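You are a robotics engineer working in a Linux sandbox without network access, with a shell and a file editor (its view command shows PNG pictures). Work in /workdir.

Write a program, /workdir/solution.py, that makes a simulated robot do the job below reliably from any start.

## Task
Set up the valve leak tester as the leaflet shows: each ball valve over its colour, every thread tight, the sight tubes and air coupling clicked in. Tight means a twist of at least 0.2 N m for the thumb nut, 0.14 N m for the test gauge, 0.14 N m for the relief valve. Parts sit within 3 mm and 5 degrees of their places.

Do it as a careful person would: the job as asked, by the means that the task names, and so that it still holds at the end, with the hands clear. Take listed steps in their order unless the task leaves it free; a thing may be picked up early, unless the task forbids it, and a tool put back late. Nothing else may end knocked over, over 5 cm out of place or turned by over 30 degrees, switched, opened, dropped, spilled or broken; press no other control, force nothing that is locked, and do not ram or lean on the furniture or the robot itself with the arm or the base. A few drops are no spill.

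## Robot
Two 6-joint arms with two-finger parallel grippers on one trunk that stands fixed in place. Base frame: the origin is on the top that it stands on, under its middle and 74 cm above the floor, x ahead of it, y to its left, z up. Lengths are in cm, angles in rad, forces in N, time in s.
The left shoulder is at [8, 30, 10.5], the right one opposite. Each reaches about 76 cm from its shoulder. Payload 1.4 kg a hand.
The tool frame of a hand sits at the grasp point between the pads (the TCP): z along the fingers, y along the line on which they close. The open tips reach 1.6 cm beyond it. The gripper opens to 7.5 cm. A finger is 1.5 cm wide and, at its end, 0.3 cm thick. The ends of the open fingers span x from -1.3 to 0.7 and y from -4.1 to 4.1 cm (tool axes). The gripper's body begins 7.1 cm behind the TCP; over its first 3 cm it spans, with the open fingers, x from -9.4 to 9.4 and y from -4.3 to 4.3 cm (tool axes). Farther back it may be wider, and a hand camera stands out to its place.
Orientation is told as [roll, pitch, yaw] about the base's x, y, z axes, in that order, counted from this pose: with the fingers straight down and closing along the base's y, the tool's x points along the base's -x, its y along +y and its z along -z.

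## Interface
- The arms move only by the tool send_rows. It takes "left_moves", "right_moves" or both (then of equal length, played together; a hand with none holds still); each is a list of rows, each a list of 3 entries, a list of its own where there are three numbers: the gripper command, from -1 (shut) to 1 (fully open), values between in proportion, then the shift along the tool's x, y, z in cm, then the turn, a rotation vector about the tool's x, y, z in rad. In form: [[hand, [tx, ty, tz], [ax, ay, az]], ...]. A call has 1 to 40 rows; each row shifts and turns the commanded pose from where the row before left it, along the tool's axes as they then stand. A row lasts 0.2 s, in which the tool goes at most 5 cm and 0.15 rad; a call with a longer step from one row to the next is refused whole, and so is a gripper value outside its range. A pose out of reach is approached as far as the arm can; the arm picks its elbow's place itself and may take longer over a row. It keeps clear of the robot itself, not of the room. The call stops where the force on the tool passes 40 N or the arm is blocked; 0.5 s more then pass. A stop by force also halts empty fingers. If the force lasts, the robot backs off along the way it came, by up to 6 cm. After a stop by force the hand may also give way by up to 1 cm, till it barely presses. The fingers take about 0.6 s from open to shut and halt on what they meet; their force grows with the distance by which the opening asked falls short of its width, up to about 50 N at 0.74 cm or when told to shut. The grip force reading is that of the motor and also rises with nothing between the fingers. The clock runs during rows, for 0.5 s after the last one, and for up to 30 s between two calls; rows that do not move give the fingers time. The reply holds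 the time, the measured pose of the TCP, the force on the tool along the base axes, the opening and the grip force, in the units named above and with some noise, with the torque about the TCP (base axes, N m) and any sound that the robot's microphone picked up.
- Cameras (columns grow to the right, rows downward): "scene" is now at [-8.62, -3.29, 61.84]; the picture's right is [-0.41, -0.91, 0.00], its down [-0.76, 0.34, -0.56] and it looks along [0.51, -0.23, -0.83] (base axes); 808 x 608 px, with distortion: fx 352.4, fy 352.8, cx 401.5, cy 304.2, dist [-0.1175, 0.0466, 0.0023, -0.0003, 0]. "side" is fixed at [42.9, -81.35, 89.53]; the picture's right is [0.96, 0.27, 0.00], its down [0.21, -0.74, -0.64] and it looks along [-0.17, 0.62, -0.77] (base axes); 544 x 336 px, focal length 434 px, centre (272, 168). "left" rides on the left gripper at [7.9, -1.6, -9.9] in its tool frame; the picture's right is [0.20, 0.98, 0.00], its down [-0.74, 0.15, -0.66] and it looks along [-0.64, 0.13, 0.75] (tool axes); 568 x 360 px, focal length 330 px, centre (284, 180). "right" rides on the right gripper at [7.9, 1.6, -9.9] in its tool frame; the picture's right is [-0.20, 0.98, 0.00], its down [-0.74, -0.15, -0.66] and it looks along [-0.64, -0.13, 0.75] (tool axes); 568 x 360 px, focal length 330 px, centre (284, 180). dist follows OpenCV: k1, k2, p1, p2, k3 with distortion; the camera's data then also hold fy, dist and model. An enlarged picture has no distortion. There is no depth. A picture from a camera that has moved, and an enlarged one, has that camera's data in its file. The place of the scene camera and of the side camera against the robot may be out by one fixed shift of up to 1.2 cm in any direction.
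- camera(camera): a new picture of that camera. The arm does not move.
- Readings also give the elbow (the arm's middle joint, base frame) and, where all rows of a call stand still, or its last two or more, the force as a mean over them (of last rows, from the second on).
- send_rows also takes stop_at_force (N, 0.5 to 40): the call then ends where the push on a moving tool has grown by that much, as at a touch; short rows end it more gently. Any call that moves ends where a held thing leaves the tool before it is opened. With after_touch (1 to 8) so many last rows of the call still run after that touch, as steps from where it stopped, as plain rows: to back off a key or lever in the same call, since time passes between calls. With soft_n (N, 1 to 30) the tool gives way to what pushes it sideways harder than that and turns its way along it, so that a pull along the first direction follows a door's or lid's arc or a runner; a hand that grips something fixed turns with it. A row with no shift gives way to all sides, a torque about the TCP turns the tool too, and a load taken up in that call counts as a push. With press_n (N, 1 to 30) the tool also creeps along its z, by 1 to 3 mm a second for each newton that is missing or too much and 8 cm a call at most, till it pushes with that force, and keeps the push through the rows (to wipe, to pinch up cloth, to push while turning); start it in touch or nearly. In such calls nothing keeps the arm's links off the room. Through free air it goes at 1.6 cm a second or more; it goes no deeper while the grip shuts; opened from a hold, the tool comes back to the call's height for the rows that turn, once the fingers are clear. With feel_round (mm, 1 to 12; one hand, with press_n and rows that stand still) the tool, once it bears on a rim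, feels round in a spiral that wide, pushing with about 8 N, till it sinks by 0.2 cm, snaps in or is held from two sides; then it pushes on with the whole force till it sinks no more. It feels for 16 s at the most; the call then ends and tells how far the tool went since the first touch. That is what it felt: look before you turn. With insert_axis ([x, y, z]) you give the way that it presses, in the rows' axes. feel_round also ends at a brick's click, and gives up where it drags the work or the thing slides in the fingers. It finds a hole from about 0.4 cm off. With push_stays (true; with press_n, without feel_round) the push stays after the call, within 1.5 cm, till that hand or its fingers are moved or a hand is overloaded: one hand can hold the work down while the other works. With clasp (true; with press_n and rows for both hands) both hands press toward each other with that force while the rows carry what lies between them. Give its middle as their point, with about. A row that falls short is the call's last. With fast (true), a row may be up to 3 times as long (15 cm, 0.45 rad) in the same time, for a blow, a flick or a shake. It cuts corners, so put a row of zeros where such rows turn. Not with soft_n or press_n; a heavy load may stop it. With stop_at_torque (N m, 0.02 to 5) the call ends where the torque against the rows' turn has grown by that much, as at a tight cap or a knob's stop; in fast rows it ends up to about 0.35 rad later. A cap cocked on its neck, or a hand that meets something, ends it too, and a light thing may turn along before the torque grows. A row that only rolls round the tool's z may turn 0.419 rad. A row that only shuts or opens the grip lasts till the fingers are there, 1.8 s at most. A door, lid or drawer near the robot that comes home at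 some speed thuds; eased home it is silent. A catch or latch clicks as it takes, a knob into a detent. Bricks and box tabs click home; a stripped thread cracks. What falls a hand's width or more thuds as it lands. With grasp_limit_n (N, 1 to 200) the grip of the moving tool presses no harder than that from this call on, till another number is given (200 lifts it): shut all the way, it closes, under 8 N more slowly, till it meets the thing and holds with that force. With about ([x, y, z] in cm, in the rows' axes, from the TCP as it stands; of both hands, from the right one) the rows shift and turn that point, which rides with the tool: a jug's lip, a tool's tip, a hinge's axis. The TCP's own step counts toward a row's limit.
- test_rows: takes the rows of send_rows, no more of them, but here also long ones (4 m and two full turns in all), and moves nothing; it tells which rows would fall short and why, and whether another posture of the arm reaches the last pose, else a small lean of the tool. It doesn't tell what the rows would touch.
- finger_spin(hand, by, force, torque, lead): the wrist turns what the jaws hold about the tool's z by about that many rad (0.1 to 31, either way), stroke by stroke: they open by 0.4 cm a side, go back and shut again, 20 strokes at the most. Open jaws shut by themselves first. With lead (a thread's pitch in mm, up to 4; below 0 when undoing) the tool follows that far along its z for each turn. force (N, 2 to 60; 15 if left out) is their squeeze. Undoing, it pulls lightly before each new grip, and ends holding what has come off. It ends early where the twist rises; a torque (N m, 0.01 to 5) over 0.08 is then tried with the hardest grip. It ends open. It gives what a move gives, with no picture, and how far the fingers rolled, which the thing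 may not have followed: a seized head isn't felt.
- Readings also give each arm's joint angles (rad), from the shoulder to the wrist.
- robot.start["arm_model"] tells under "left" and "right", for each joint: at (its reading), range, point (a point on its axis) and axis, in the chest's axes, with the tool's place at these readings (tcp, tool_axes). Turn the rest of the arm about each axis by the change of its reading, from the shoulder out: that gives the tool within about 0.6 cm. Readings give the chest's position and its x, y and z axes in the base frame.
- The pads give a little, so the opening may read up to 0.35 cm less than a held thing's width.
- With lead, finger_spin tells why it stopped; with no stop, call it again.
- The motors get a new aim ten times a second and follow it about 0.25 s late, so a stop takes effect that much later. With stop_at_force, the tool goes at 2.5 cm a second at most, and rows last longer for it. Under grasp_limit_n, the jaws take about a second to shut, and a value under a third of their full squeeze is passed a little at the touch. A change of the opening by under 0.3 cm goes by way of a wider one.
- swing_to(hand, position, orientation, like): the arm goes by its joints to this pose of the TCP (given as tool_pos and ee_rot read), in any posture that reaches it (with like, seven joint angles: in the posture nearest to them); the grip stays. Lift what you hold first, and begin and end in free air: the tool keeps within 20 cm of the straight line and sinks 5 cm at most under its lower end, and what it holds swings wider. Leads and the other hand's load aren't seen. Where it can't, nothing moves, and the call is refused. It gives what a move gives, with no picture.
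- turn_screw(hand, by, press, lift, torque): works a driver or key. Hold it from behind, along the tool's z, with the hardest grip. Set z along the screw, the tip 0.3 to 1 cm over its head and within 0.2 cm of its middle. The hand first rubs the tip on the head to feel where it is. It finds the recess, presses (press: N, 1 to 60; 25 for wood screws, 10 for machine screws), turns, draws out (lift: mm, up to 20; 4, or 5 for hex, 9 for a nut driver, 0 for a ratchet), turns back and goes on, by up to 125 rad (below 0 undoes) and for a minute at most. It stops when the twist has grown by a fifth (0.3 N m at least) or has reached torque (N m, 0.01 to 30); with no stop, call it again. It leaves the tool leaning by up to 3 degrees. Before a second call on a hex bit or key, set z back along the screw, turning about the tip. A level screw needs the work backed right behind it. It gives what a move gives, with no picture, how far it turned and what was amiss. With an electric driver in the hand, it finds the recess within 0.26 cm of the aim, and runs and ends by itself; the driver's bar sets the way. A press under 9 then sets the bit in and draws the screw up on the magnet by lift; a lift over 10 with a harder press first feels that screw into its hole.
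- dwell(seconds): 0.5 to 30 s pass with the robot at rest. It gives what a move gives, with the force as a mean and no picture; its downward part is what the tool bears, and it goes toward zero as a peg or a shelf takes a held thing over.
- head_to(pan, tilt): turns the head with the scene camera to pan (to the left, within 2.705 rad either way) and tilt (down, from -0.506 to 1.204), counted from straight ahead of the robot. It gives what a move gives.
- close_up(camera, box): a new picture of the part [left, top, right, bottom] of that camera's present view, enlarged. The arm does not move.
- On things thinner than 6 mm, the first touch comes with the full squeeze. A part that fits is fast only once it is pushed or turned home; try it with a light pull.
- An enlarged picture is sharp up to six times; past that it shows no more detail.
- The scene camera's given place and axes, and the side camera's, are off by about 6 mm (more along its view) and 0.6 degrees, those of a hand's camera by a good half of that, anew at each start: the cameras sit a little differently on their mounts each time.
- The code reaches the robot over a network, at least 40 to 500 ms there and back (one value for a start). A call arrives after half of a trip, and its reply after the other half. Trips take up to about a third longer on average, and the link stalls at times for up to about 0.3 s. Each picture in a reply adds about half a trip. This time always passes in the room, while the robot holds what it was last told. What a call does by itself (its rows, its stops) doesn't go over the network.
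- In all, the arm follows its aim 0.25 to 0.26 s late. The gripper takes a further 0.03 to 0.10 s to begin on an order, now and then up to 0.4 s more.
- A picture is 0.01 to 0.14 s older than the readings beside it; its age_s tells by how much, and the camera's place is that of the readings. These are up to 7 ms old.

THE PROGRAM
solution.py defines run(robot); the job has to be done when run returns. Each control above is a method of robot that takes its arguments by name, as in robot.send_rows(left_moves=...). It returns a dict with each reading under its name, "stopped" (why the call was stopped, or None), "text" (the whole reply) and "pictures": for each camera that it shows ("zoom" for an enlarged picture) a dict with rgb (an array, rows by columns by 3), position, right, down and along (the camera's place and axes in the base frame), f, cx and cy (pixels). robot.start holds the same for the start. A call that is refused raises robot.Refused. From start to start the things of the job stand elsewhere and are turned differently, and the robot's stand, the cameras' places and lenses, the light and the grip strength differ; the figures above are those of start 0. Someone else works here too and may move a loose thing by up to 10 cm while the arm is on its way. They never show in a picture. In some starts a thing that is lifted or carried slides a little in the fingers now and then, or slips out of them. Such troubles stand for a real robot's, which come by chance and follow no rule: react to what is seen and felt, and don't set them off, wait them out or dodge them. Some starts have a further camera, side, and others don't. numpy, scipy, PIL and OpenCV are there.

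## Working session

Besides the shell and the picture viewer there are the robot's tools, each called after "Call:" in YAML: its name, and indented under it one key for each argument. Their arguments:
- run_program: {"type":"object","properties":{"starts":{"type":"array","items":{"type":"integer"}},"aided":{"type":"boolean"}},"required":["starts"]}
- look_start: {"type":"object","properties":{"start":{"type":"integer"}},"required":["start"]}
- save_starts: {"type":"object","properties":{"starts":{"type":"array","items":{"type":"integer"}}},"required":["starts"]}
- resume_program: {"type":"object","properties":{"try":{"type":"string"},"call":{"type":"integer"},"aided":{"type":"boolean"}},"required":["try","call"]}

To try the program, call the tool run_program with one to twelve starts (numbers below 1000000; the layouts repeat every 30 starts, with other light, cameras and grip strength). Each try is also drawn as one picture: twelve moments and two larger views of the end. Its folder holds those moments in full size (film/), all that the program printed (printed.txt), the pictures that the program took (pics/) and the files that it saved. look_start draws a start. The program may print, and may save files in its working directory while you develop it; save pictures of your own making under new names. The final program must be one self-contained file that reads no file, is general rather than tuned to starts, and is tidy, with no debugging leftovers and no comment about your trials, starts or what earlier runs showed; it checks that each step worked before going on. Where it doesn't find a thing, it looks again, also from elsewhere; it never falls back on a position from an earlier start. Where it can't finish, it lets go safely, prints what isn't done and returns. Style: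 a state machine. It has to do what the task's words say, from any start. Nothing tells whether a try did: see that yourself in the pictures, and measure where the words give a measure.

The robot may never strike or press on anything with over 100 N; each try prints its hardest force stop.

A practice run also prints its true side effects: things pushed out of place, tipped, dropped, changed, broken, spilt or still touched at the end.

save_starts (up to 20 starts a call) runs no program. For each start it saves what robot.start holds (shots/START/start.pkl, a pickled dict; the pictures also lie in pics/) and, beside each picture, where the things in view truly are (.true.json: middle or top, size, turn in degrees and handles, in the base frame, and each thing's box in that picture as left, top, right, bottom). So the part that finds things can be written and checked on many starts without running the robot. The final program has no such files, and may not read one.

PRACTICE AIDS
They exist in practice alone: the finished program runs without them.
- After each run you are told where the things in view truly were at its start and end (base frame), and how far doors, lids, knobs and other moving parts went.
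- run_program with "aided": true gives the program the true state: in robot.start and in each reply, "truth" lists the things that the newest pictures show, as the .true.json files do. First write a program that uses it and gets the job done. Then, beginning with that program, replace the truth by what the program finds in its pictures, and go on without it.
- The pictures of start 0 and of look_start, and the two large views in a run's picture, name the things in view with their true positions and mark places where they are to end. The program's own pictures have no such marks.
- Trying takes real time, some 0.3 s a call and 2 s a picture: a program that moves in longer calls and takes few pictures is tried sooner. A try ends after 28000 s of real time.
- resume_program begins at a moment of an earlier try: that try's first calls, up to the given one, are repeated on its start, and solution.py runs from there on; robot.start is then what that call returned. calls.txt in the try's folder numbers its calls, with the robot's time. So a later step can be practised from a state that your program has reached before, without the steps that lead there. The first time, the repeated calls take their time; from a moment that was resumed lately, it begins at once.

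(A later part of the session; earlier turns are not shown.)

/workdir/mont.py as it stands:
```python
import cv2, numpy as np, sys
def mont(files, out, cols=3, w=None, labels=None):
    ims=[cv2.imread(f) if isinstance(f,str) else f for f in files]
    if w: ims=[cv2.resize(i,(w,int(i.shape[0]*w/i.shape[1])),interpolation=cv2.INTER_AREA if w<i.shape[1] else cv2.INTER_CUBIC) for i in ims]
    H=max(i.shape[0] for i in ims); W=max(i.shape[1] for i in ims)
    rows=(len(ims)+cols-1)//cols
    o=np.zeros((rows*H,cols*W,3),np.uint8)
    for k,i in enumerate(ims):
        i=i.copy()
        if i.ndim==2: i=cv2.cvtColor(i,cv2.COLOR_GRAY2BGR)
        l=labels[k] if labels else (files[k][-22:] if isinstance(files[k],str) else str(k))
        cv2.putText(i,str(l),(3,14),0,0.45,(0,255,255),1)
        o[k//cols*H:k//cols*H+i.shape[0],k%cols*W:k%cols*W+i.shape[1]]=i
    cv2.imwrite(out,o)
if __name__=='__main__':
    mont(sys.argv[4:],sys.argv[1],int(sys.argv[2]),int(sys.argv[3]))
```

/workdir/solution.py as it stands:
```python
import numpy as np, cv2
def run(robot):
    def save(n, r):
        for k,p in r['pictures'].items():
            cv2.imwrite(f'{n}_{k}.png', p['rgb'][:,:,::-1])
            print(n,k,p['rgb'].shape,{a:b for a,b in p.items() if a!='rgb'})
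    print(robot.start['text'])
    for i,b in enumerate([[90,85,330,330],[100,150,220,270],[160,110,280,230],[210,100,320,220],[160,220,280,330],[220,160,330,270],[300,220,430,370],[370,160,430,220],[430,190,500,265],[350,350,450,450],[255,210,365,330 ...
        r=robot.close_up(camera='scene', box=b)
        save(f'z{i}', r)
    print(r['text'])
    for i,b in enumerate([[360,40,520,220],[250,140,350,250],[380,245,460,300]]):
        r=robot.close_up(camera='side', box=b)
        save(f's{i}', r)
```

View /workdir/tmp/a.png

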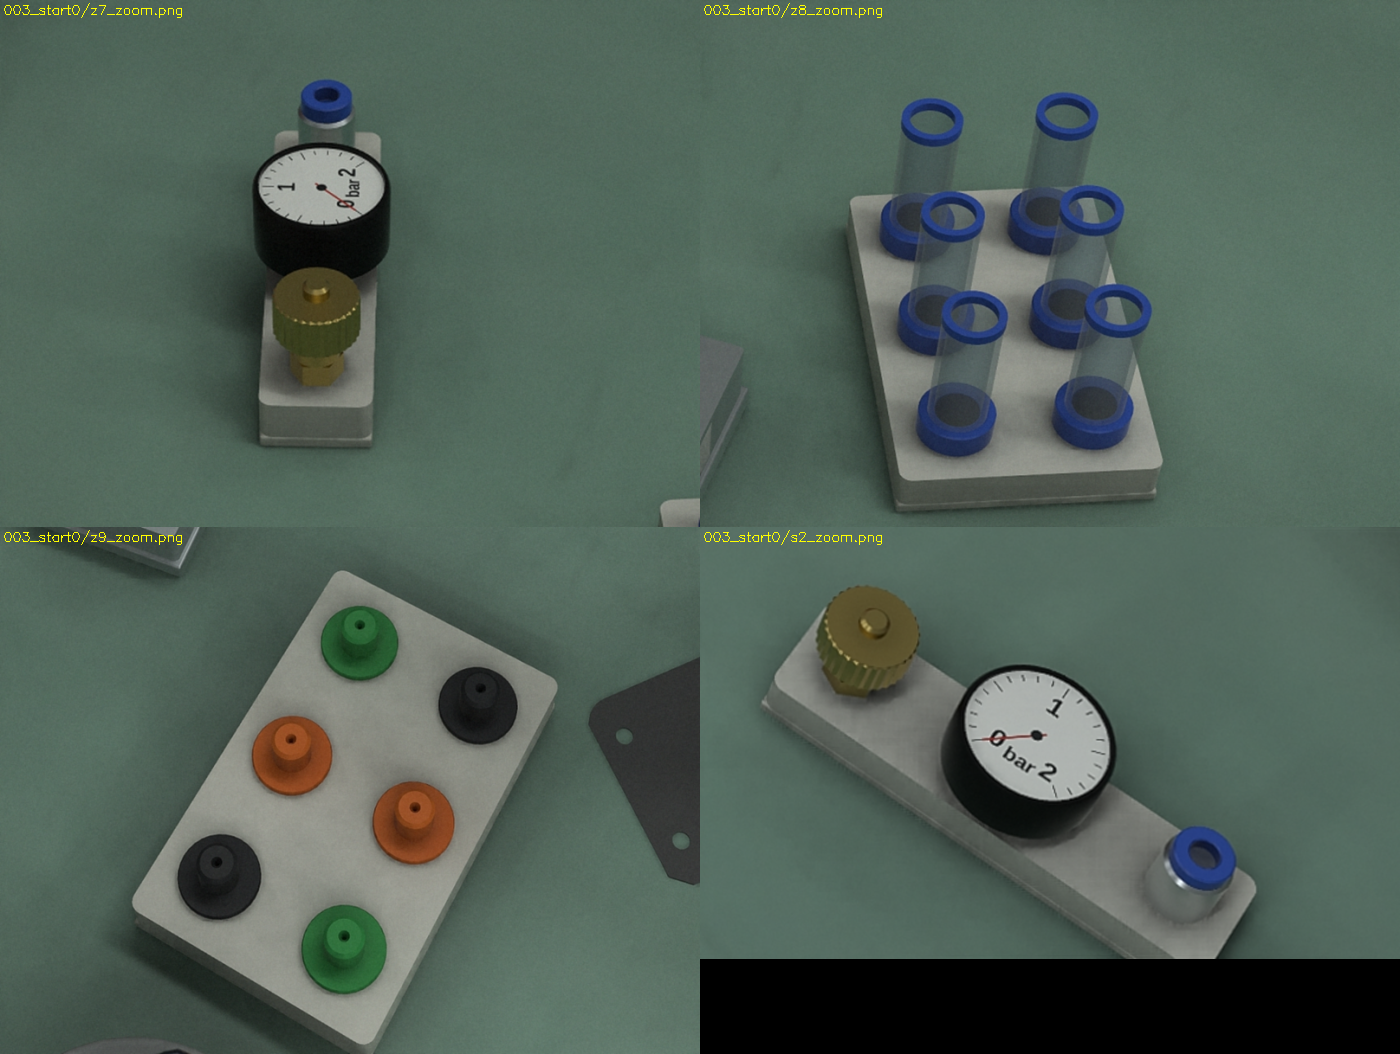

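View /workdir/tmp/b.png

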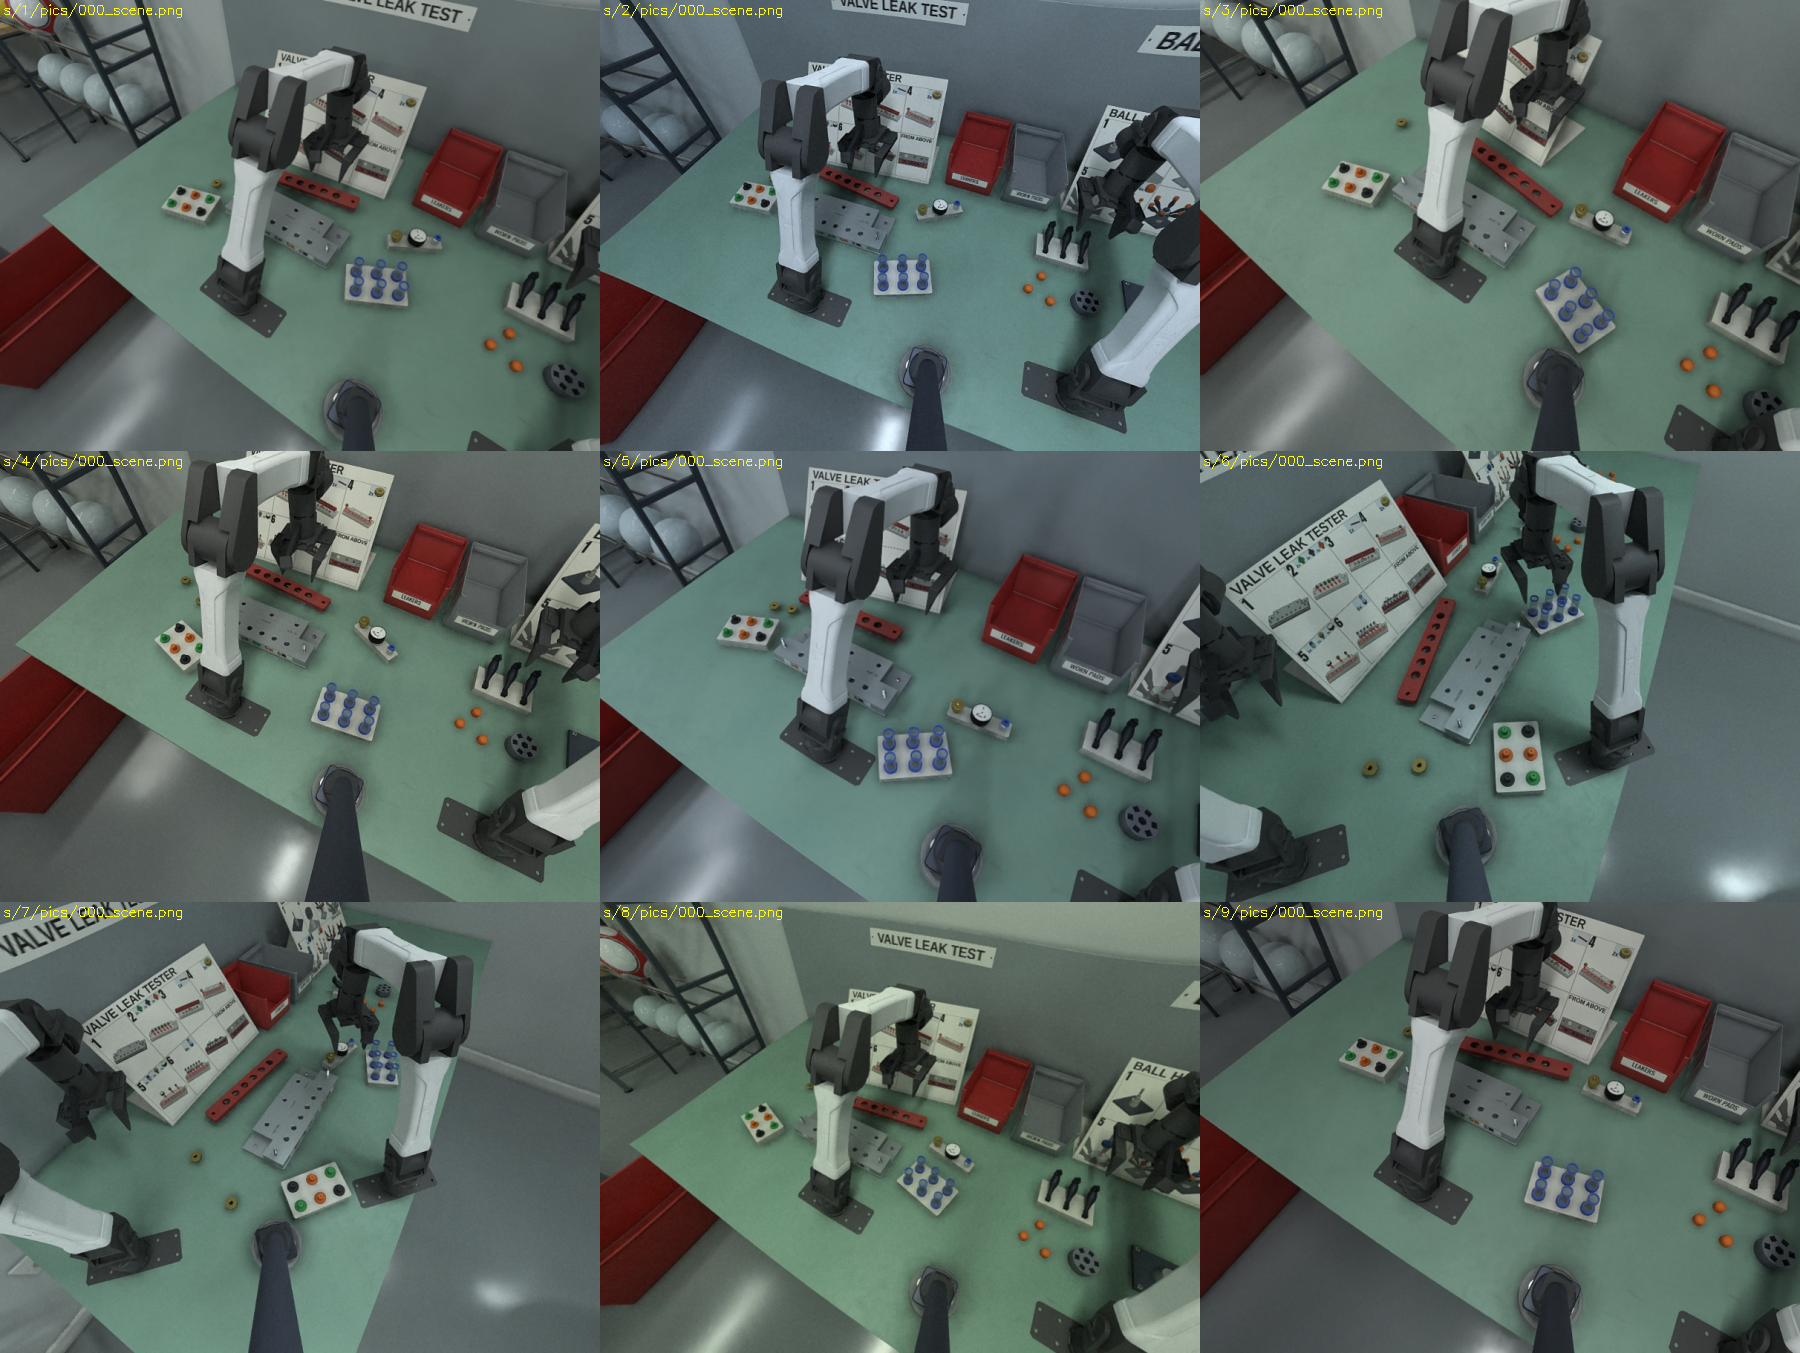

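```bash
cd /workdir && python3 mont.py tmp/b.png 5 400 shots/{10,11,12,13,14,15,16,17,18,19,20,21,22,23,24,25,26,27,28,29}/pics/000_scene.png
cat > truth.py <<'E'
import json,glob,pickle,numpy as np
def things(s):
    o={}
    for f in glob.glob(f'/workdir/shots/{s}/pics/*.true.json'):
        for t in json.load(open(f))['things']:
            o[(t['name'],tuple(t['centre']))]=t
    return list(o.values())
def start(s): return pickle.load(open(f'/workdir/shots/{s}/start.pkl','rb'))
if __name__=='__main__':
  names={}
  for s in range(30):
    T=things(s); st=start(s)
    d={}
    for t in T:
        d.setdefault(t['name'],[]).append(t); names[t['name']]=t
    line=f"{s:2d} {'S' if 'side' in st['pictures'] else '-'} "
    for n in ['ball valve','clamp plate','thumb nut','sight tube','test gauge']:
        if n in d:
            c=np.mean([t['centre'] for t in d[n]],0)
            if n=='thumb nut': line+=' nut '+' '.join(f"({t['centre'][0]:.0f},{t['centre'][1]:.0f})" for t in d[n])
            else: line+=f" {n[:5]}{len(d[n])} ({c[0]:.0f},{c[1]:.0f},{d[n][0]['yaw']:.0f})"
    p=st['pictures']['scene']
    print(line, '| cam',p['position'],p['rgb'].shape[:2],round(p['f']), st['head pan, tilt'], 'L',np.round(st['left_tool_pos']),'R',np.round(st['right_tool_pos']), st['chest position'])
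  for n,t in names.items(): print(t)
E
python3 truth.py
```

```text
 0 S  ball 6 (9,-11,-143) clamp1 (46,-6,-50) nut (12,4) (32,10) sight6 (40,-40,-110) test 1 (62,-33,-25) | cam [-8.62 -3.29 61.84] (608, 808) 352 [-0.419, 0.979] L [40. 30. 12.] R [ 16. -54.  13.] [0.02, 0.02, 10.5]
 1 S  ball 6 (19,59,-166) clamp1 (42,36,-83) nut (29,58) sight6 (25,7,-154) test 1 (41,4,-61) | cam [-8.95  4.65 62.25] (608, 808) 405 [0.583, 0.93] L [40. 30. 12.] R [ 40. -30.  12.] [-0.01, -0.01, 10.5]
 2 S  ball 6 (28,60,-175) clamp1 (42,35,-100) nut (36,61) sight6 (18,11,-159) test 1 (41,8,-58) | cam [-8.23  2.79 62.03] (608, 808) 363 [0.344, 0.956] L [40. 30. 12.] R [ 40. -30.  12.] [0.01, 0.01, 10.51]
 3 S  ball 6 (10,59,-164) clamp1 (33,31,-101) nut (31,65) (34,53) sight6 (13,3,156) test 1 (32,7,-83) | cam [-9.7   4.37 61.41] (608, 808) 446 [0.607, 1.035] L [40. 30. 12.] R [ 40. -30.  12.] [-0.0, 0.0, 10.51]
 4 S  ball 6 (14,49,164) clamp1 (44,37,-96) nut (34,64) (29,55) sight6 (16,5,-172) test 1 (38,6,-117) | cam [-9.39  3.48 61.23] (608, 808) 392 [0.485, 1.058] L [40. 30. 13.] R [ 40. -30.  12.] [0.01, -0.01, 10.49]
 5 S  ball 6 (21,66,-159) clamp1 (38,47,-89) nut (31,67) (32,62) sight6 (13,14,-146) test 1 (26,6,-84) | cam [-8.8   4.1  62.05] (608, 808) 448 [0.517, 0.955] L [40. 30. 12.] R [ 39. -30.  12.] [0.02, -0.0, 10.52]
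 6 S  ball 6 (11,-13,-106) clamp1 (42,-3,-31) nut (18,14) (15,5) sight6 (43,-35,-169) test 1 (61,-24,-39) | cam [-8.32 -2.65 61.88] (608, 808) 450 [-0.333, 0.974] L [31. 30. 12.] R [ 40. -30.  12.] [0.02, 0.01, 10.5]
 7 S  ball 6 (9,-11,-174) clamp1 (44,-2,-53) nut (25,15) (12,8) sight6 (40,-42,-111) test 1 (48,-32,-61) | cam [-8.69 -2.03 61.34] (608, 808) 366 [-0.271, 1.044] L [30. 30. 13.] R [ 39. -30.  13.] [-0.01, -0.01, 10.51]
 8 S  ball 6 (15,66,161) clamp1 (37,36,-83) nut (41,61) (36,64) sight6 (21,12,165) test 1 (33,10,-101) | cam [-8.47  4.22 62.47] (608, 808) 349 [0.511, 0.904] L [40. 30. 12.] R [ 40. -30.  12.] [0.0, -0.0, 10.48]
 9 S  ball 6 (26,60,-174) clamp1 (43,31,-80) nut (46,54) (38,59) sight6 (18,6,-167) test 1 (44,6,-90) | cam [-9.13  4.08 61.74] (608, 808) 458 [0.536, 0.993] L [40. 30. 11.] R [ 40. -30.  12.] [-0.01, 0.0, 10.5]
10 S  ball 6 (15,60,173) clamp1 (34,34,-83) nut (27,64) (34,54) sight6 (17,5,170) test 1 (37,7,-85) | cam [-9.5   4.4  61.59] (608, 808) 423 [0.595, 1.011] L [40. 30. 12.] R [ 40. -30.  12.] [0.0, -0.01, 10.5]
11 S  ball 6 (14,-16,-161) clamp1 (48,-7,-43) nut (9,3) (28,12) sight6 (39,-38,-101) test 1 (57,-33,-17) | cam [-8.24 -3.03 62.11] (608, 808) 370 [-0.372, 0.946] L [30. 30. 13.] R [ 40. -30.  12.] [0.03, -0.01, 10.49]
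12 S  ball 6 (19,60,164) clamp1 (44,36,-80) nut (31,56) (40,60) sight6 (25,6,-171) test 1 (42,7,-59) | cam [-8.67  4.78 62.61] (608, 808) 406 [0.578, 0.888] L [40. 30. 13.] R [ 39. -30.  13.] [-0.0, -0.01, 10.5]
13 S  ball 6 (13,55,165) clamp1 (42,32,-96) nut (34,54) sight6 (15,11,153) test 1 (30,6,-78) | cam [-9.51  4.1  61.41] (608, 808) 454 [0.564, 1.033] L [40. 30. 12.] R [ 40. -30.  12.] [-0.01, 0.01, 10.5]
14 S  ball 6 (15,53,160) clamp1 (44,34,-94) nut (23,67) (29,61) sight6 (20,8,154) test 1 (39,7,-98) | cam [-8.68  3.64 61.92] (608, 808) 360 [0.461, 0.969] L [40. 30. 12.] R [ 40. -30.  12.] [-0.01, -0.01, 10.49]
15 S  ball 6 (13,64,174) clamp1 (32,36,-80) nut (31,61) (25,55) sight6 (16,5,158) test 1 (31,12,-75) | cam [-10.59   5.56  61.5 ] (608, 808) 434 [0.798, 1.021] L [40. 30. 12.] R [ 40. -30.  12.] [-0.0, -0.02, 10.51]
16 S  ball 6 (15,61,144) clamp1 (42,42,-92) nut (28,58) (36,56) sight6 (17,10,172) test 1 (39,7,-53) | cam [-10.7    5.64  61.49] (608, 808) 361 [0.817, 1.023] L [40. 30. 11.] R [ 40. -30.  12.] [-0.01, -0.01, 10.48]
17 S  ball 6 (15,62,166) clamp1 (41,33,-90) nut (26,64) (39,54) sight6 (20,6,153) test 1 (33,8,-98) | cam [-8.95  4.05 61.87] (608, 808) 403 [0.522, 0.976] L [40. 30. 12.] R [ 40. -30.  12.] [-0.02, 0.0, 10.5]
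18 S  ball 6 (19,62,163) clamp1 (44,37,-92) nut (44,60) (34,56) sight6 (26,8,171) test 1 (40,6,-92) | cam [-9.72  3.9  61.15] (608, 808) 352 [0.555, 1.068] L [40. 30. 12.] R [ 40. -30.  12.] [0.01, -0.0, 10.48]
19 S  ball 6 (7,52,166) clamp1 (34,37,-88) nut (28,61) (35,56) sight6 (14,5,-165) test 1 (28,10,-121) | cam [-10.79   5.84  61.57] (608, 808) 342 [0.843, 1.014] L [40. 30. 12.] R [ 40. -30.  12.] [0.01, -0.0, 10.5]
20 S  ball 6 (19,63,-176) clamp1 (43,42,-85) nut (38,63) (32,61) sight6 (18,14,-150) test 1 (42,13,-79) | cam [-9.48  4.96 61.94] (608, 808) 457 [0.649, 0.967] L [40. 30. 13.] R [ 39. -30.  13.] [0.0, -0.01, 10.5]
21 S  ball 6 (13,65,155) clamp1 (39,39,-82) nut (23,71) (42,58) sight6 (17,14,-149) test 1 (35,9,-82) | cam [-9.18  4.17 61.74] (608, 808) 372 [0.548, 0.991] L [40. 30. 13.] R [ 39. -30.  13.] [-0.03, -0.01, 10.5]
22 S  ball 6 (21,61,-178) clamp1 (42,37,-103) nut (44,58) (31,59) sight6 (17,9,157) test 1 (38,10,-59) | cam [-9.82  5.31 61.91] (608, 808) 363 [0.71, 0.97] L [40. 30. 12.] R [ 40. -30.  12.] [0.01, 0.0, 10.5]
23 S  ball 6 (19,58,164) clamp1 (40,37,-80) nut (29,68) (45,56) sight6 (17,8,145) test 1 (40,13,-127) | cam [-10.72   5.33  61.25] (608, 808) 451 [0.791, 1.054] L [39. 30. 12.] R [ 40. -30.  12.] [0.0, 0.01, 10.52]
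24 S  ball 6 (21,61,-172) clamp1 (40,34,-90) nut (40,63) (38,56) sight6 (16,9,-163) test 1 (45,6,-98) | cam [-9.95  5.52 61.95] (608, 808) 379 [0.74, 0.967] L [40. 30. 12.] R [ 40. -30.  12.] [0.01, 0.0, 10.5]
25 S  ball 6 (13,60,143) clamp1 (42,33,-84) nut (31,64) (49,52) sight6 (24,8,166) test 1 (46,8,-76) | cam [-9.76  4.26 61.3 ] (608, 808) 346 [0.599, 1.047] L [40. 30. 12.] R [ 40. -30.  12.] [0.01, -0.01, 10.5]
26 S  ball 6 (22,69,156) clamp1 (40,41,-98) nut (36,66) (37,61) sight6 (18,15,168) test 1 (30,9,-83) | cam [-10.56   4.91  61.1 ] (608, 808) 365 [0.733, 1.075] L [40. 30. 12.] R [ 40. -30.  12.] [-0.01, -0.02, 10.49]
27 S  ball 6 (15,57,167) clamp1 (40,37,-93) nut (30,62) (29,54) sight6 (28,8,173) test 1 (46,6,-121) | cam [-8.86  5.08 62.63] (608, 808) 387 [0.618, 0.885] L [39. 30. 12.] R [ 40. -30.  12.] [-0.01, 0.02, 10.47]
28 S  ball 6 (14,64,-171) clamp1 (39,40,-91) nut (23,66) (32,64) sight6 (21,11,-176) test 1 (33,9,-100) | cam [-10.13   6.37  62.51] (608, 808) 452 [0.827, 0.901] L [40. 30. 12.] R [ 40. -30.  12.] [-0.01, 0.02, 10.5]
29 S  ball 6 (11,58,175) clamp1 (37,36,-81) nut (20,73) (23,64) sight6 (20,12,-155) test 1 (35,8,-84) | cam [-9.41  6.17 62.99] (608, 808) 374 [0.752, 0.845] L [40. 30. 12.] R [ 40. -30.  12.] [0.01, -0.02, 10.5]
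{'name': 'ball valve', 'centre': [8.2, 54.1, 2.3], 'size': [2.7, 2.7, 3.4], 'yaw': 175.0, 'tilt': 0, 'foot_top_z': [0.6, 4.0]}
{'name': 'clamp plate', 'centre': [36.6, 35.5, 1.8], 'size': [30.4, 4.4, 1.2], 'yaw': -81.0, 'tilt': 0, 'foot_top_z': [1.2, 2.4], 'box': [133, 0, 568, 97]}
{'name': 'thumb nut', 'centre': [23.0, 64.1, 0.8], 'size': [2.7, 2.7, 1.5], 'yaw': 147.0, 'tilt': 0, 'foot_top_z': [0.0, 1.5]}
{'name': 'sight tube', 'centre': [24.5, 9.2, 3.8], 'size': [2.5, 2.6, 6.3], 'yaw': -155.0, 'tilt': 0, 'foot_top_z': [0.6, 6.9]}
{'name': 'test gauge', 'centre': [34.6, 7.9, 2.6], 'size': [4.2, 4.2, 3.9], 'yaw': -84.0, 'tilt': 0, 'foot_top_z': [0.6, 4.5]}
{'name': 'relief valve', 'centre': [28.9, 11.0, 2.7], 'size': [2.6, 2.6, 4.2], 'yaw': -78.0, 'tilt': 0, 'foot_top_z': [0.6, 4.8]}
```

View /workdir/tmp/b.png

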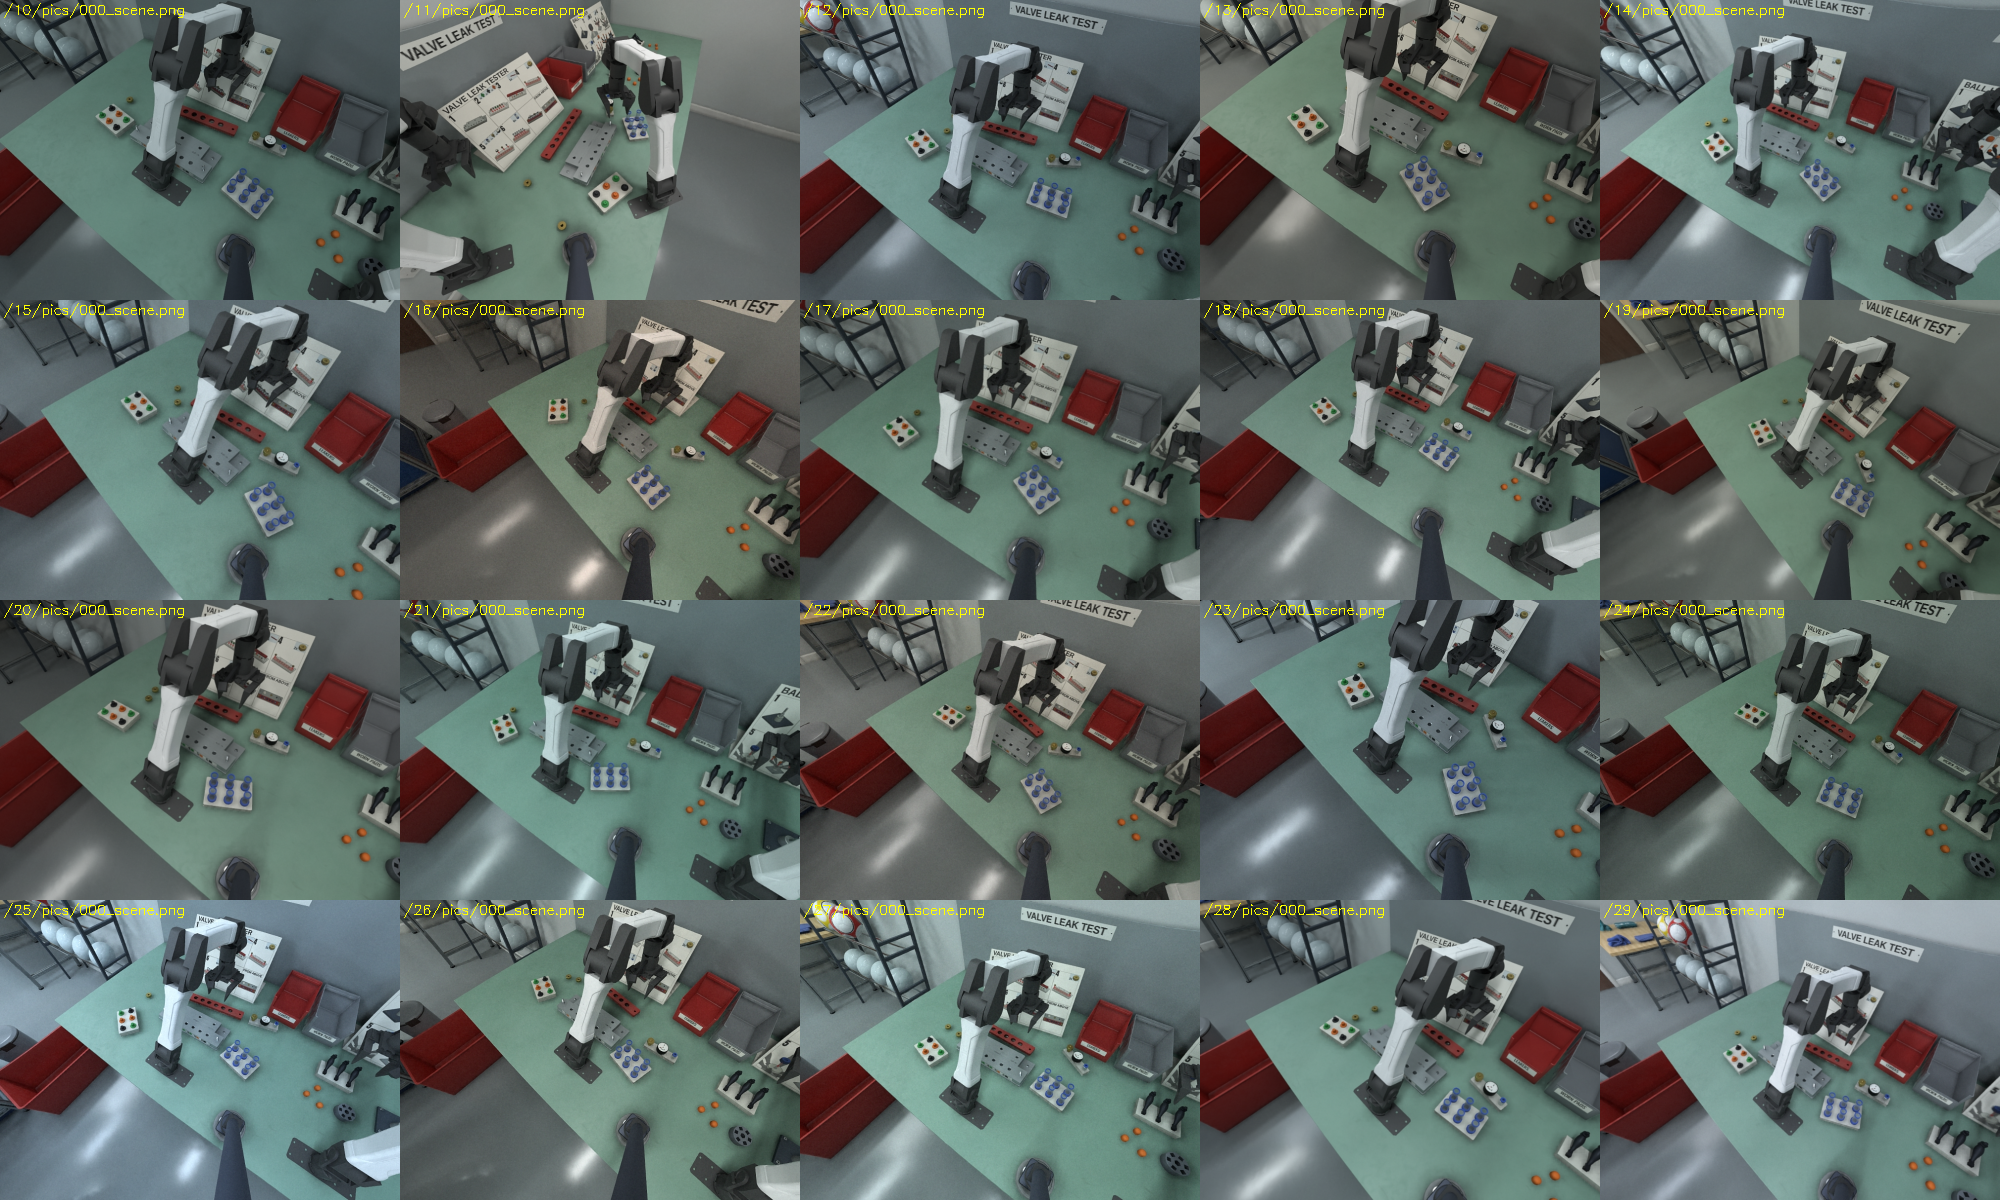

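```bash
cd /workdir && cat > base0.py <<'E'
import numpy as np, cv2, pickle, time
from scipy.spatial.transform import Rotation as Rot
R0=np.diag([-1.,1,-1])
def Rof(rpy): return Rot.from_euler('xyz',rpy).as_matrix()@R0
def rpyof(R): return Rot.from_matrix(R@R0.T).as_euler('xyz')
class X:
    def __init__(s,robot,hand):
        s.r=robot; s.h=hand; s.last=robot.start; s.g=1.; s.n=0; s.log=[]
        s.p=np.array(s.last[hand+'_tool_pos']); s.R=Rof(s.last[hand+'_ee_rot'])
    def rec(s,r,tag,t0=None,show=True):
        s.last=r if s.h+'_tool_pos' in r else s.last
        h=s.h
        d={k:v for k,v in r.items() if k!='pictures'}; d['tag']=tag; d['cmd']=(s.p.copy(),s.R.copy()); d['pics']={}
        for k,p in r['pictures'].items():
            fn=f'x{s.n:03d}_{tag}_{k}.png'; cv2.imwrite(fn,p['rgb'][:,:,::-1]); d['pics'][k]={a:b for a,b in p.items() if a!='rgb'}; d['pics'][k]['file']=fn
        s.n+=1; s.log.append(d); pickle.dump(s.log,open('log.pkl','wb'))
        if show and h+'_tool_pos' in r:
            print(s.n-1,tag,'t',r['clock'],'cmd',np.round(s.p,2),np.round(rpyof(s.R),3),'pos',r[h+'_tool_pos'],r[h+'_ee_rot'],'F',r[h+'_contact_force'],'M',r[h+'_moment'],'o',r[h+'_opening'],r[h+'_gripper_force'],r['stopped'],list(r['pictures']), '' if t0 is None else f'{time.time()-t0:.1f}s')
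        return r
    def rows(s,p,R,step=4.,astep=.14):
        dp=np.array(p)-s.p; rv=Rot.from_matrix(s.R.T@R).as_rotvec()
        n=max(1,int(np.ceil(max(np.linalg.norm(dp)/step,np.linalg.norm(rv)/astep))))
        out=[];Rc=s.R.copy()
        for i in range(n):
            out.append([s.g,list(Rc.T@dp/n),list(rv/n)]); Rc=Rc@Rot.from_rotvec(rv/n).as_matrix()
        return out
    def go(s,p,R=None,tag='go',step=4.,hold=0,**k):
        R=s.R if R is None else R
        if np.shape(R)==(3,): R=Rof(R)
        rows=s.rows(p,R,step)+[[s.g,[0,0,0],[0,0,0]]]*hold; t0=time.time()
        for i in range(0,len(rows),40):
            r=s.r.send_rows(**{s.h+'_moves':rows[i:i+40]},**k)
        s.p=np.array(p,float); s.R=R
        return s.rec(r,tag,t0)
    def cam(s,tag='cam',c=None):
        t0=time.time(); return s.rec(s.r.camera(camera=c or s.h),tag,t0)
    def zoom(s,box,tag='zoom',c=None):
        t0=time.time(); return s.rec(s.r.close_up(camera=c or s.h,box=box),tag,t0)
E
cat base0.py > solution.py; cat >> solution.py <<'E'
def run(robot):
    x=X(robot,'left')
    r=x.go([36,30,18],[0,0,0]); print(r['text']); print(r.keys())
    r=x.cam(); print(r['text']); print(r.keys())
    x.go([30,32,18],[0,0,0],hold=3); x.cam()
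    r=x.rec(robot.dwell(seconds=1),'dwell'); print(r['text'])
    x.go([30,32,14],[0,0,0],hold=3); x.cam()
    x.go([24,32,14],[0,0,0],hold=3); x.cam()
    x.go([24,32,22],[0,0.3,0],hold=3); x.cam()
    x.go([32,32,22],[0,0.6,0],hold=3); x.cam()
    r=x.zoom([100,50,400,250]); print(r['text'])
    r=robot.test_rows(left_moves=[[1,[0,0,5],[0,0,0]],[1,[30,0,5],[0,0,0]]]); print(r)
    x.go([20,50,16],[0,0,1.0],hold=3); x.cam()
    x.go([19,56,14],[0,0,1.1],hold=3); x.cam()
    x.cam(c='scene')
E
```

```text
(no output)
```

Call:
run_program:
  starts: [1]
  aided: true

```text
start 1: the program ran to its end; ended at 16 s after 20 calls; force stops 0; side effects: none; picture: runs/004_start1/film.png
truly, at the start (base frame, cm): ball valve middle [17.1, 58.0, 2.3], turned -166.0 degrees; ball valve middle [20.4, 63.5, 2.3], turned -166.0 degrees; ball valve middle [22.7, 54.6, 2.3], turned -166.0 degrees; ball valve middle [16.0, 62.4, 2.3], turned -166.0 degrees; ball valve middle [21.5, 59.1, 2.3], turned -166.0 degrees; ball valve middle [18.2, 53.5, 2.3], turned -166.0 degrees; clamp plate middle [41.5, 36.0, 1.8], turned -83.0 degrees; thumb nut middle [29.1, 58.5, 0.8], turned 159.0 degrees; sight tube middle [20.9, 10.2, 3.8], turned -154.0 degrees; sight tube middle [23.0, 6.0, 3.8], turned -154.0 degrees; sight tube middle [25.0, 1.9, 3.8], turned -154.0 degrees; sight tube middle [25.1, 12.2, 3.8], turned -154.0 degrees; sight tube middle [27.1, 8.0, 3.8], turned -154.0 degrees; sight tube middle [29.1, 3.9, 3.8], turned -154.0 degrees; test gauge middle [40.7, 3.8, 2.6], turned -61.0 degrees; relief valve middle [38.2, 8.2, 2.7], turned -61.0 degrees
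truly, at the end (base frame, cm): ball valve middle [17.1, 58.0, 2.3], turned -166.0 degrees; ball valve middle [20.5, 63.6, 2.3], turned -166.0 degrees; ball valve middle [22.7, 54.7, 2.3], turned -166.0 degrees; ball valve middle [16.0, 62.5, 2.3], turned -166.0 degrees; ball valve middle [21.6, 59.1, 2.3], turned -166.0 degrees; ball valve middle [18.3, 53.6, 2.3], turned -166.0 degrees; clamp plate middle [41.5, 36.0, 1.8], turned -83.0 degrees; thumb nut middle [29.1, 58.5, 0.8], turned 159.0 degrees; thumb nut middle [41.0, 55.9, 0.8], turned 152.0 degrees; sight tube middle [20.9, 10.2, 3.8], turned -154.0 degrees; sight tube middle [23.0, 6.0, 3.8], turned -154.0 degrees; sight tube middle [25.0, 1.9, 3.8], turned -154.0 degrees; sight tube middle [25.1, 12.2, 3.8], turned -154.0 degrees; sight tube middle [27.1, 8.0, 3.8], turned -154.0 degrees; sight tube middle [29.1, 3.9, 3.8], turned -154.0 degrees; test gauge middle [40.7, 3.8, 2.6], turned -61.0 degrees
's body; short by 21.9 cm and 0.0 rad; no clear posture reaches the last pose from here)", 'truth': [{'name': 'ball valve', 'centre': [17.1, 58.0, 2.3], 'size': [2.7, 2.7, 3.4], 'yaw': -166.0, 'tilt': 0, 'foot_top_z': [0.6, 4.0]}, {'name': 'ball valve', 'centre': [20.4, 63.5, 2.3], 'size': [2.7, 2.7, 3.4], 'yaw': -166.0, 'tilt': 0, 'foot_top_z': [0.6, 4.0]}, {'name': 'ball valve', 'centre': [22.7, 54.6, 2.3], 'size': [2.7, 2.7, 3.4], 'yaw': -166.0, 'tilt': 0, 'foot_top_z': [0.6, 4.0]}, {'name': 'ball valve', 'centre': [16.0, 62.4, 2.3], 'size': [2.7, 2.7, 3.4], 'yaw': -166.0, 'tilt': 0, 'foot_top_z': [0.6, 4.0]}, {'name': 'ball valve', 'centre': [21.5, 59.1, 2.3], 'size': [2.7, 2.7, 3.4], 'yaw': -166.0, 'tilt': 0, 'foot_top_z': [0.6, 4.0]}, {'name': 'ball valve', 'centre': [18.2, 53.5, 2.3], 'size': [2.7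, 2.7, 3.4], 'yaw': -166.0, 'tilt': 0, 'foot_top_z': [0.6, 4.0]}, {'name': 'clamp plate', 'centre': [41.5, 36.0, 1.8], 'size': [30.4, 4.4, 1.2], 'yaw': -83.0, 'tilt': 0, 'foot_top_z': [1.2, 2.4]}, {'name': 'thumb nut', 'centre': [29.1, 58.5, 0.8], 'size': [2.7, 2.7, 1.5], 'yaw': 159.0, 'tilt': 0, 'foot_top_z': [0.0, 1.5]}, {'name': 'thumb nut', 'centre': [41.0, 55.9, 0.8], 'size': [2.7, 2.7, 1.5], 'yaw': 152.0, 'tilt': 0, 'foot_top_z': [0.0, 1.5]}, {'name': 'sight tube', 'centre': [20.9, 10.2, 3.8], 'size': [2.5, 2.6, 6.3], 'yaw': -154.0, 'tilt': 0, 'foot_top_z': [0.6, 6.9]}, {'name': 'sight tube', 'centre': [23.0, 6.0, 3.8], 'size': [2.5, 2.6, 6.3], 'yaw': -154.0, 'tilt': 0, 'foot_top_z': [0.6, 6.9]}, {'name': 'sight tube', 'centre': [25.0, 1.9, 3.8], 'size': [2.5, 2.6, 6.3], 'yaw': -154.0, 'tilt': 0, 'foot_top_z': [0.6, 6.9]}, {'name': 'sight tube', 'centre': [25.1, 12.2, 3.8], 'size': [2.5, 2.6, 6.3], 'yaw': -154.0, 'tilt': 0, 'foot_top_z': [0.6, 6.9]}, {'name': 'sight tube', 'centre': [27.1, 8.0, 3.8], 'size': [2.5, 2.6, 6.3], 'yaw': -154.0, 'tilt': 0, 'foot_top_z': [0.6, 6.9]}, {'name': 'sight tube', 'centre': [29.1, 3.9, 3.8], 'size': [2.5, 2.6, 6.3], 'yaw': -154.0, 'tilt': 0, 'foot_top_z': [0.6, 6.9]}, {'name': 'test gauge', 'centre': [40.7, 3.8, 2.6], 'size': [4.2, 4.2, 3.9], 'yaw': -61.0, 'tilt': 0, 'foot_top_z': [0.6, 4.5]}], 'pictures': {}}
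14 go t 13.9 cmd [20. 50. 16.] [0. 0. 1.] pos [17.11, 49.89, 4.94] [-0.393, -0.253, 1.042] F [0.9, 0.7, 1.6] M [0.0, 0.07, -0.06] o 7.5 0.0 None [] 1.5s
16 go t 15.7 cmd [19. 56. 14.] [0.  0.  1.1] pos [17.0, 53.02, 3.38] [-0.466, -0.105, 1.171] F [-1.4, -6.1, 6.8] M [0.01, 0.25, 0.09] o 7.46 0.1 None [] 1.0s
```

```bash
cd /workdir; d=$(ls -d runs/* | tail -1); cat $d/printed.txt; ls $d
```

```text
0 go t 1.0 cmd [36. 30. 18.] [0. 0. 0.] pos [36.85, 29.64, 15.98] [-0.007, 0.014, 0.002] F [-0.4, -0.6, -2.1] M [-0.06, -0.02, 0.02] o 7.5 0.0 None [] 0.7s
clock: 1.0
left_tool_pos: [36.85, 29.64, 15.98]
left_ee_rot: [-0.007, 0.014, 0.002]
left_contact_force: [-0.4, -0.6, -2.1]
left_moment: [-0.06, -0.02, 0.02]
left_opening: 7.5
left_gripper_force: 0.0
left_joint angles: [0.007, 0.339, 0.0, 1.292, 1.525, 1.564, 0.009]
left_elbow: [16.81, 29.9, 35.39]
left hand out of reach, approached as far as the arm can: row 2 (row 2: joint 4 at its end (1 is at the shoulder); short by 1.7 cm and 0.0 rad)
right_tool_pos: [39.61, -29.48, 12.38]
right_ee_rot: [0.007, 0.019, -0.002]
right_contact_force: [0.8, 0.1, 0.7]
right_moment: [-0.02, 0.03, -0.04]
right_opening: 7.5
right_gripper_force: 0.1
right_joint angles: [0.01, 0.443, 0.0, 1.288, 1.429, 1.564, 0.01]
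right_elbow: [19.3, -29.9, 34.3]
left joints allow a turn about the tool's z of: [2.094, -2.094]
chest position: [-0.01, -0.01, 10.5]
chest axes: [[1.0, 0.0, 0.0], [0.0, 1.0, 0.0], [0.0, 0.0, 1.0]]
head pan, tilt: [0.583, 0.93]
dict_keys(['stopped', 'text', 'clock', 'left_tool_pos', 'left_ee_rot', 'left_contact_force', 'left_moment', 'left_opening', 'left_gripper_force', 'left_joint angles', 'left_elbow', 'left hand out of reach, approached as far as the arm can', 'right_tool_pos', 'right_ee_rot', 'right_contact_force', 'right_moment', 'right_opening', 'right_gripper_force', 'right_joint angles', 'right_elbow', "left joints allow a turn about the tool's z of", 'chest position', 'chest axes', 'head pan, tilt', 'truth', 'pictures'])
taken
dict_keys(['stopped', 'text', 'taken', 'truth', 'pictures'])
2 go t 2.9 cmd [30. 32. 18.] [0. 0. 0.] pos [30.88, 31.61, 16.42] [-0.007, 0.011, 0.004] F [3.9, -0.9, 2.3] M [-0.01, 0.04, 0.03] o 7.5 0.0 None [] 0.9s
4 dwell t 4.7 cmd [30. 32. 18.] [0. 0. 0.] pos [30.87, 31.62, 16.41] [-0.007, 0.011, 0.005] F [2.8, -0.2, 1.2] M [0.0, 0.02, 0.05] o 7.5 0.2 None [] 
clock: 4.7
left_tool_pos: [30.87, 31.62, 16.41]
left_ee_rot: [-0.007, 0.011, 0.005]
left_contact_force: [2.8, -0.2, 1.2]
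left_mean force: [3.2, -0.5, 1.78]
left_moment: [0.0, 0.02, 0.05]
left_opening: 7.5
left_gripper_force: 0.2
left_joint angles: [-0.059, 0.099, 0.0, 1.567, 1.485, 1.566, -0.054]
left_elbow: [10.6, 30.31, 36.8]
right_tool_pos: [39.61, -29.49, 12.38]
right_ee_rot: [0.007, 0.019, -0.002]
right_contact_force: [0.1, -0.4, 0.0]
right_mean force: [0.05, -0.17, -0.03]
right_moment: [0.02, -0.03, 0.0]
right_opening: 7.5
right_gripper_force: 0.1
right_joint angles: [0.01, 0.443, 0.0, 1.288, 1.429, 1.564, 0.01]
right_elbow: [19.3, -29.9, 34.3]
chest position: [-0.01, -0.01, 10.5]
chest axes: [[1.0, 0.0, 0.0], [0.0, 1.0, 0.0], [0.0, 0.0, 1.0]]
head pan, tilt: [0.583, 0.93]
5 go t 6.2 cmd [30. 32. 14.] [0. 0. 0.] pos [31.01, 31.69, 12.45] [-0.005, 0.005, 0.003] F [3.2, -0.7, 1.7] M [-0.04, 0.0, 0.01] o 7.5 0.0 None [] 0.8s
7 go t 8.0 cmd [24. 32. 14.] [0. 0. 0.] pos [25.14, 31.72, 12.45] [-0.005, 0.0, 0.004] F [3.2, 0.2, 0.8] M [-0.03, -0.01, 0.05] o 7.5 0.1 None [] 0.9s
9 go t 9.2 cmd [24. 32. 22.] [0.  0.3 0. ] pos [24.66, 31.74, 15.47] [-0.01, 0.112, 0.002] F [-3.1, -1.2, -1.8] M [-0.02, -0.05, 0.02] o 7.5 0.1 None [] 0.6s
11 go t 10.3 cmd [32. 32. 22.] [0.  0.6 0. ] pos [24.94, 31.81, 15.45] [-0.003, 0.117, 0.0] F [-1.3, 0.0, -0.9] M [-0.04, -0.02, -0.01] o 7.5 0.0 None [] 0.5s
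1.80 times; it has an f, cx and cy of its own
{'stopped': None, 'text': "left hand would fall short: row 2 (row 2: the arm would meet the robot's body; short by 21.9 cm and 0.0 rad; no clear posture reaches the last pose from here)", 'left hand would fall short': "row 2 (row 2: the arm would meet the robot's body; short by 21.9 cm and 0.0 rad; no clear posture reaches the last pose from here)", 'truth': [{'name': 'ball valve', 'centre': [17.1, 58.0, 2.3], 'size': [2.7, 2.7, 3.4], 'yaw': -166.0, 'tilt': 0, 'foot_top_z': [0.6, 4.0]}, {'name': 'ball valve', 'centre': [20.4, 63.5, 2.3], 'size': [2.7, 2.7, 3.4], 'yaw': -166.0, 'tilt': 0, 'foot_top_z': [0.6, 4.0]}, {'name': 'ball valve', 'centre': [22.7, 54.6, 2.3], 'size': [2.7, 2.7, 3.4], 'yaw': -166.0, 'tilt': 0, 'foot_top_z': [0.6, 4.0]}, {'name': 'ball valve', 'centre': [16.0, 62.4, 2.3], 'size': [2.7, 2.7, 3.4], 'yaw': -166.0, 'tilt': 0, 'foot_top_z': [0.6, 4.0]}, {'name': 'ball valve', 'centre': [21.5, 59.1, 2.3], 'size': [2.7, 2.7, 3.4], 'yaw': -166.0, 'tilt': 0, 'foot_top_z': [0.6, 4.0]}, {'name': 'ball valve', 'centre': [18.2, 53.5, 2.3], 'size': [2.7, 2.7, 3.4], 'yaw': -166.0, 'tilt': 0, 'foot_top_z': [0.6, 4.0]}, {'name': 'clamp plate', 'centre': [41.5, 36.0, 1.8], 'size': [30.4, 4.4, 1.2], 'yaw': -83.0, 'tilt': 0, 'foot_top_z': [1.2, 2.4]}, {'name': 'thumb nut', 'centre': [29.1, 58.5, 0.8], 'size': [2.7, 2.7, 1.5], 'yaw': 159.0, 'tilt': 0, 'foot_top_z': [0.0, 1.5]}, {'name': 'thumb nut', 'centre': [41.0, 55.9, 0.8], 'size': [2.7, 2.7, 1.5], 'yaw': 152.0, 'tilt': 0, 'foot_top_z': [0.0, 1.5]}, {'name': 'sight tube', 'centre': [20.9, 10.2, 3.8], 'size': [2.5, 2.6, 6.3], 'yaw': -154.0, 'tilt': 0, 'foot_top_z': [0.6, 6.9]}, {'name': 'sight tube', 'centre': [23.0, 6.0, 3.8], 'size': [2.5, 2.6, 6.3], 'yaw': -154.0, 'tilt':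 0, 'foot_top_z': [0.6, 6.9]}, {'name': 'sight tube', 'centre': [25.0, 1.9, 3.8], 'size': [2.5, 2.6, 6.3], 'yaw': -154.0, 'tilt': 0, 'foot_top_z': [0.6, 6.9]}, {'name': 'sight tube', 'centre': [25.1, 12.2, 3.8], 'size': [2.5, 2.6, 6.3], 'yaw': -154.0, 'tilt': 0, 'foot_top_z': [0.6, 6.9]}, {'name': 'sight tube', 'centre': [27.1, 8.0, 3.8], 'size': [2.5, 2.6, 6.3], 'yaw': -154.0, 'tilt': 0, 'foot_top_z': [0.6, 6.9]}, {'name': 'sight tube', 'centre': [29.1, 3.9, 3.8], 'size': [2.5, 2.6, 6.3], 'yaw': -154.0, 'tilt': 0, 'foot_top_z': [0.6, 6.9]}, {'name': 'test gauge', 'centre': [40.7, 3.8, 2.6], 'size': [4.2, 4.2, 3.9], 'yaw': -61.0, 'tilt': 0, 'foot_top_z': [0.6, 4.5]}], 'pictures': {}}
14 go t 13.9 cmd [20. 50. 16.] [0. 0. 1.] pos [17.11, 49.89, 4.94] [-0.393, -0.253, 1.042] F [0.9, 0.7, 1.6] M [0.0, 0.07, -0.06] o 7.5 0.0 None [] 1.5s
16 go t 15.7 cmd [19. 56. 14.] [0.  0.  1.1] pos [17.0, 53.02, 3.38] [-0.466, -0.105, 1.171] F [-1.4, -6.1, 6.8] M [0.01, 0.25, 0.09] o 7.46 0.1 None [] 1.0s
calls.txt
film
film.png
log.pkl
pics
printed.txt
solution.py
x001_cam_left.png
x003_cam_left.png
x006_cam_left.png
x008_cam_left.png
x010_cam_left.png
x012_cam_left.png
x013_zoom_zoom.png
x015_cam_left.png
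x017_cam_left.png
x018_cam_scene.png
```

```bash
cd /workdir && d=runs/004_start1; python3 mont.py tmp/a.png 3 568 $d/x0*left.png $d/x013*
```

```text
(no output)
```

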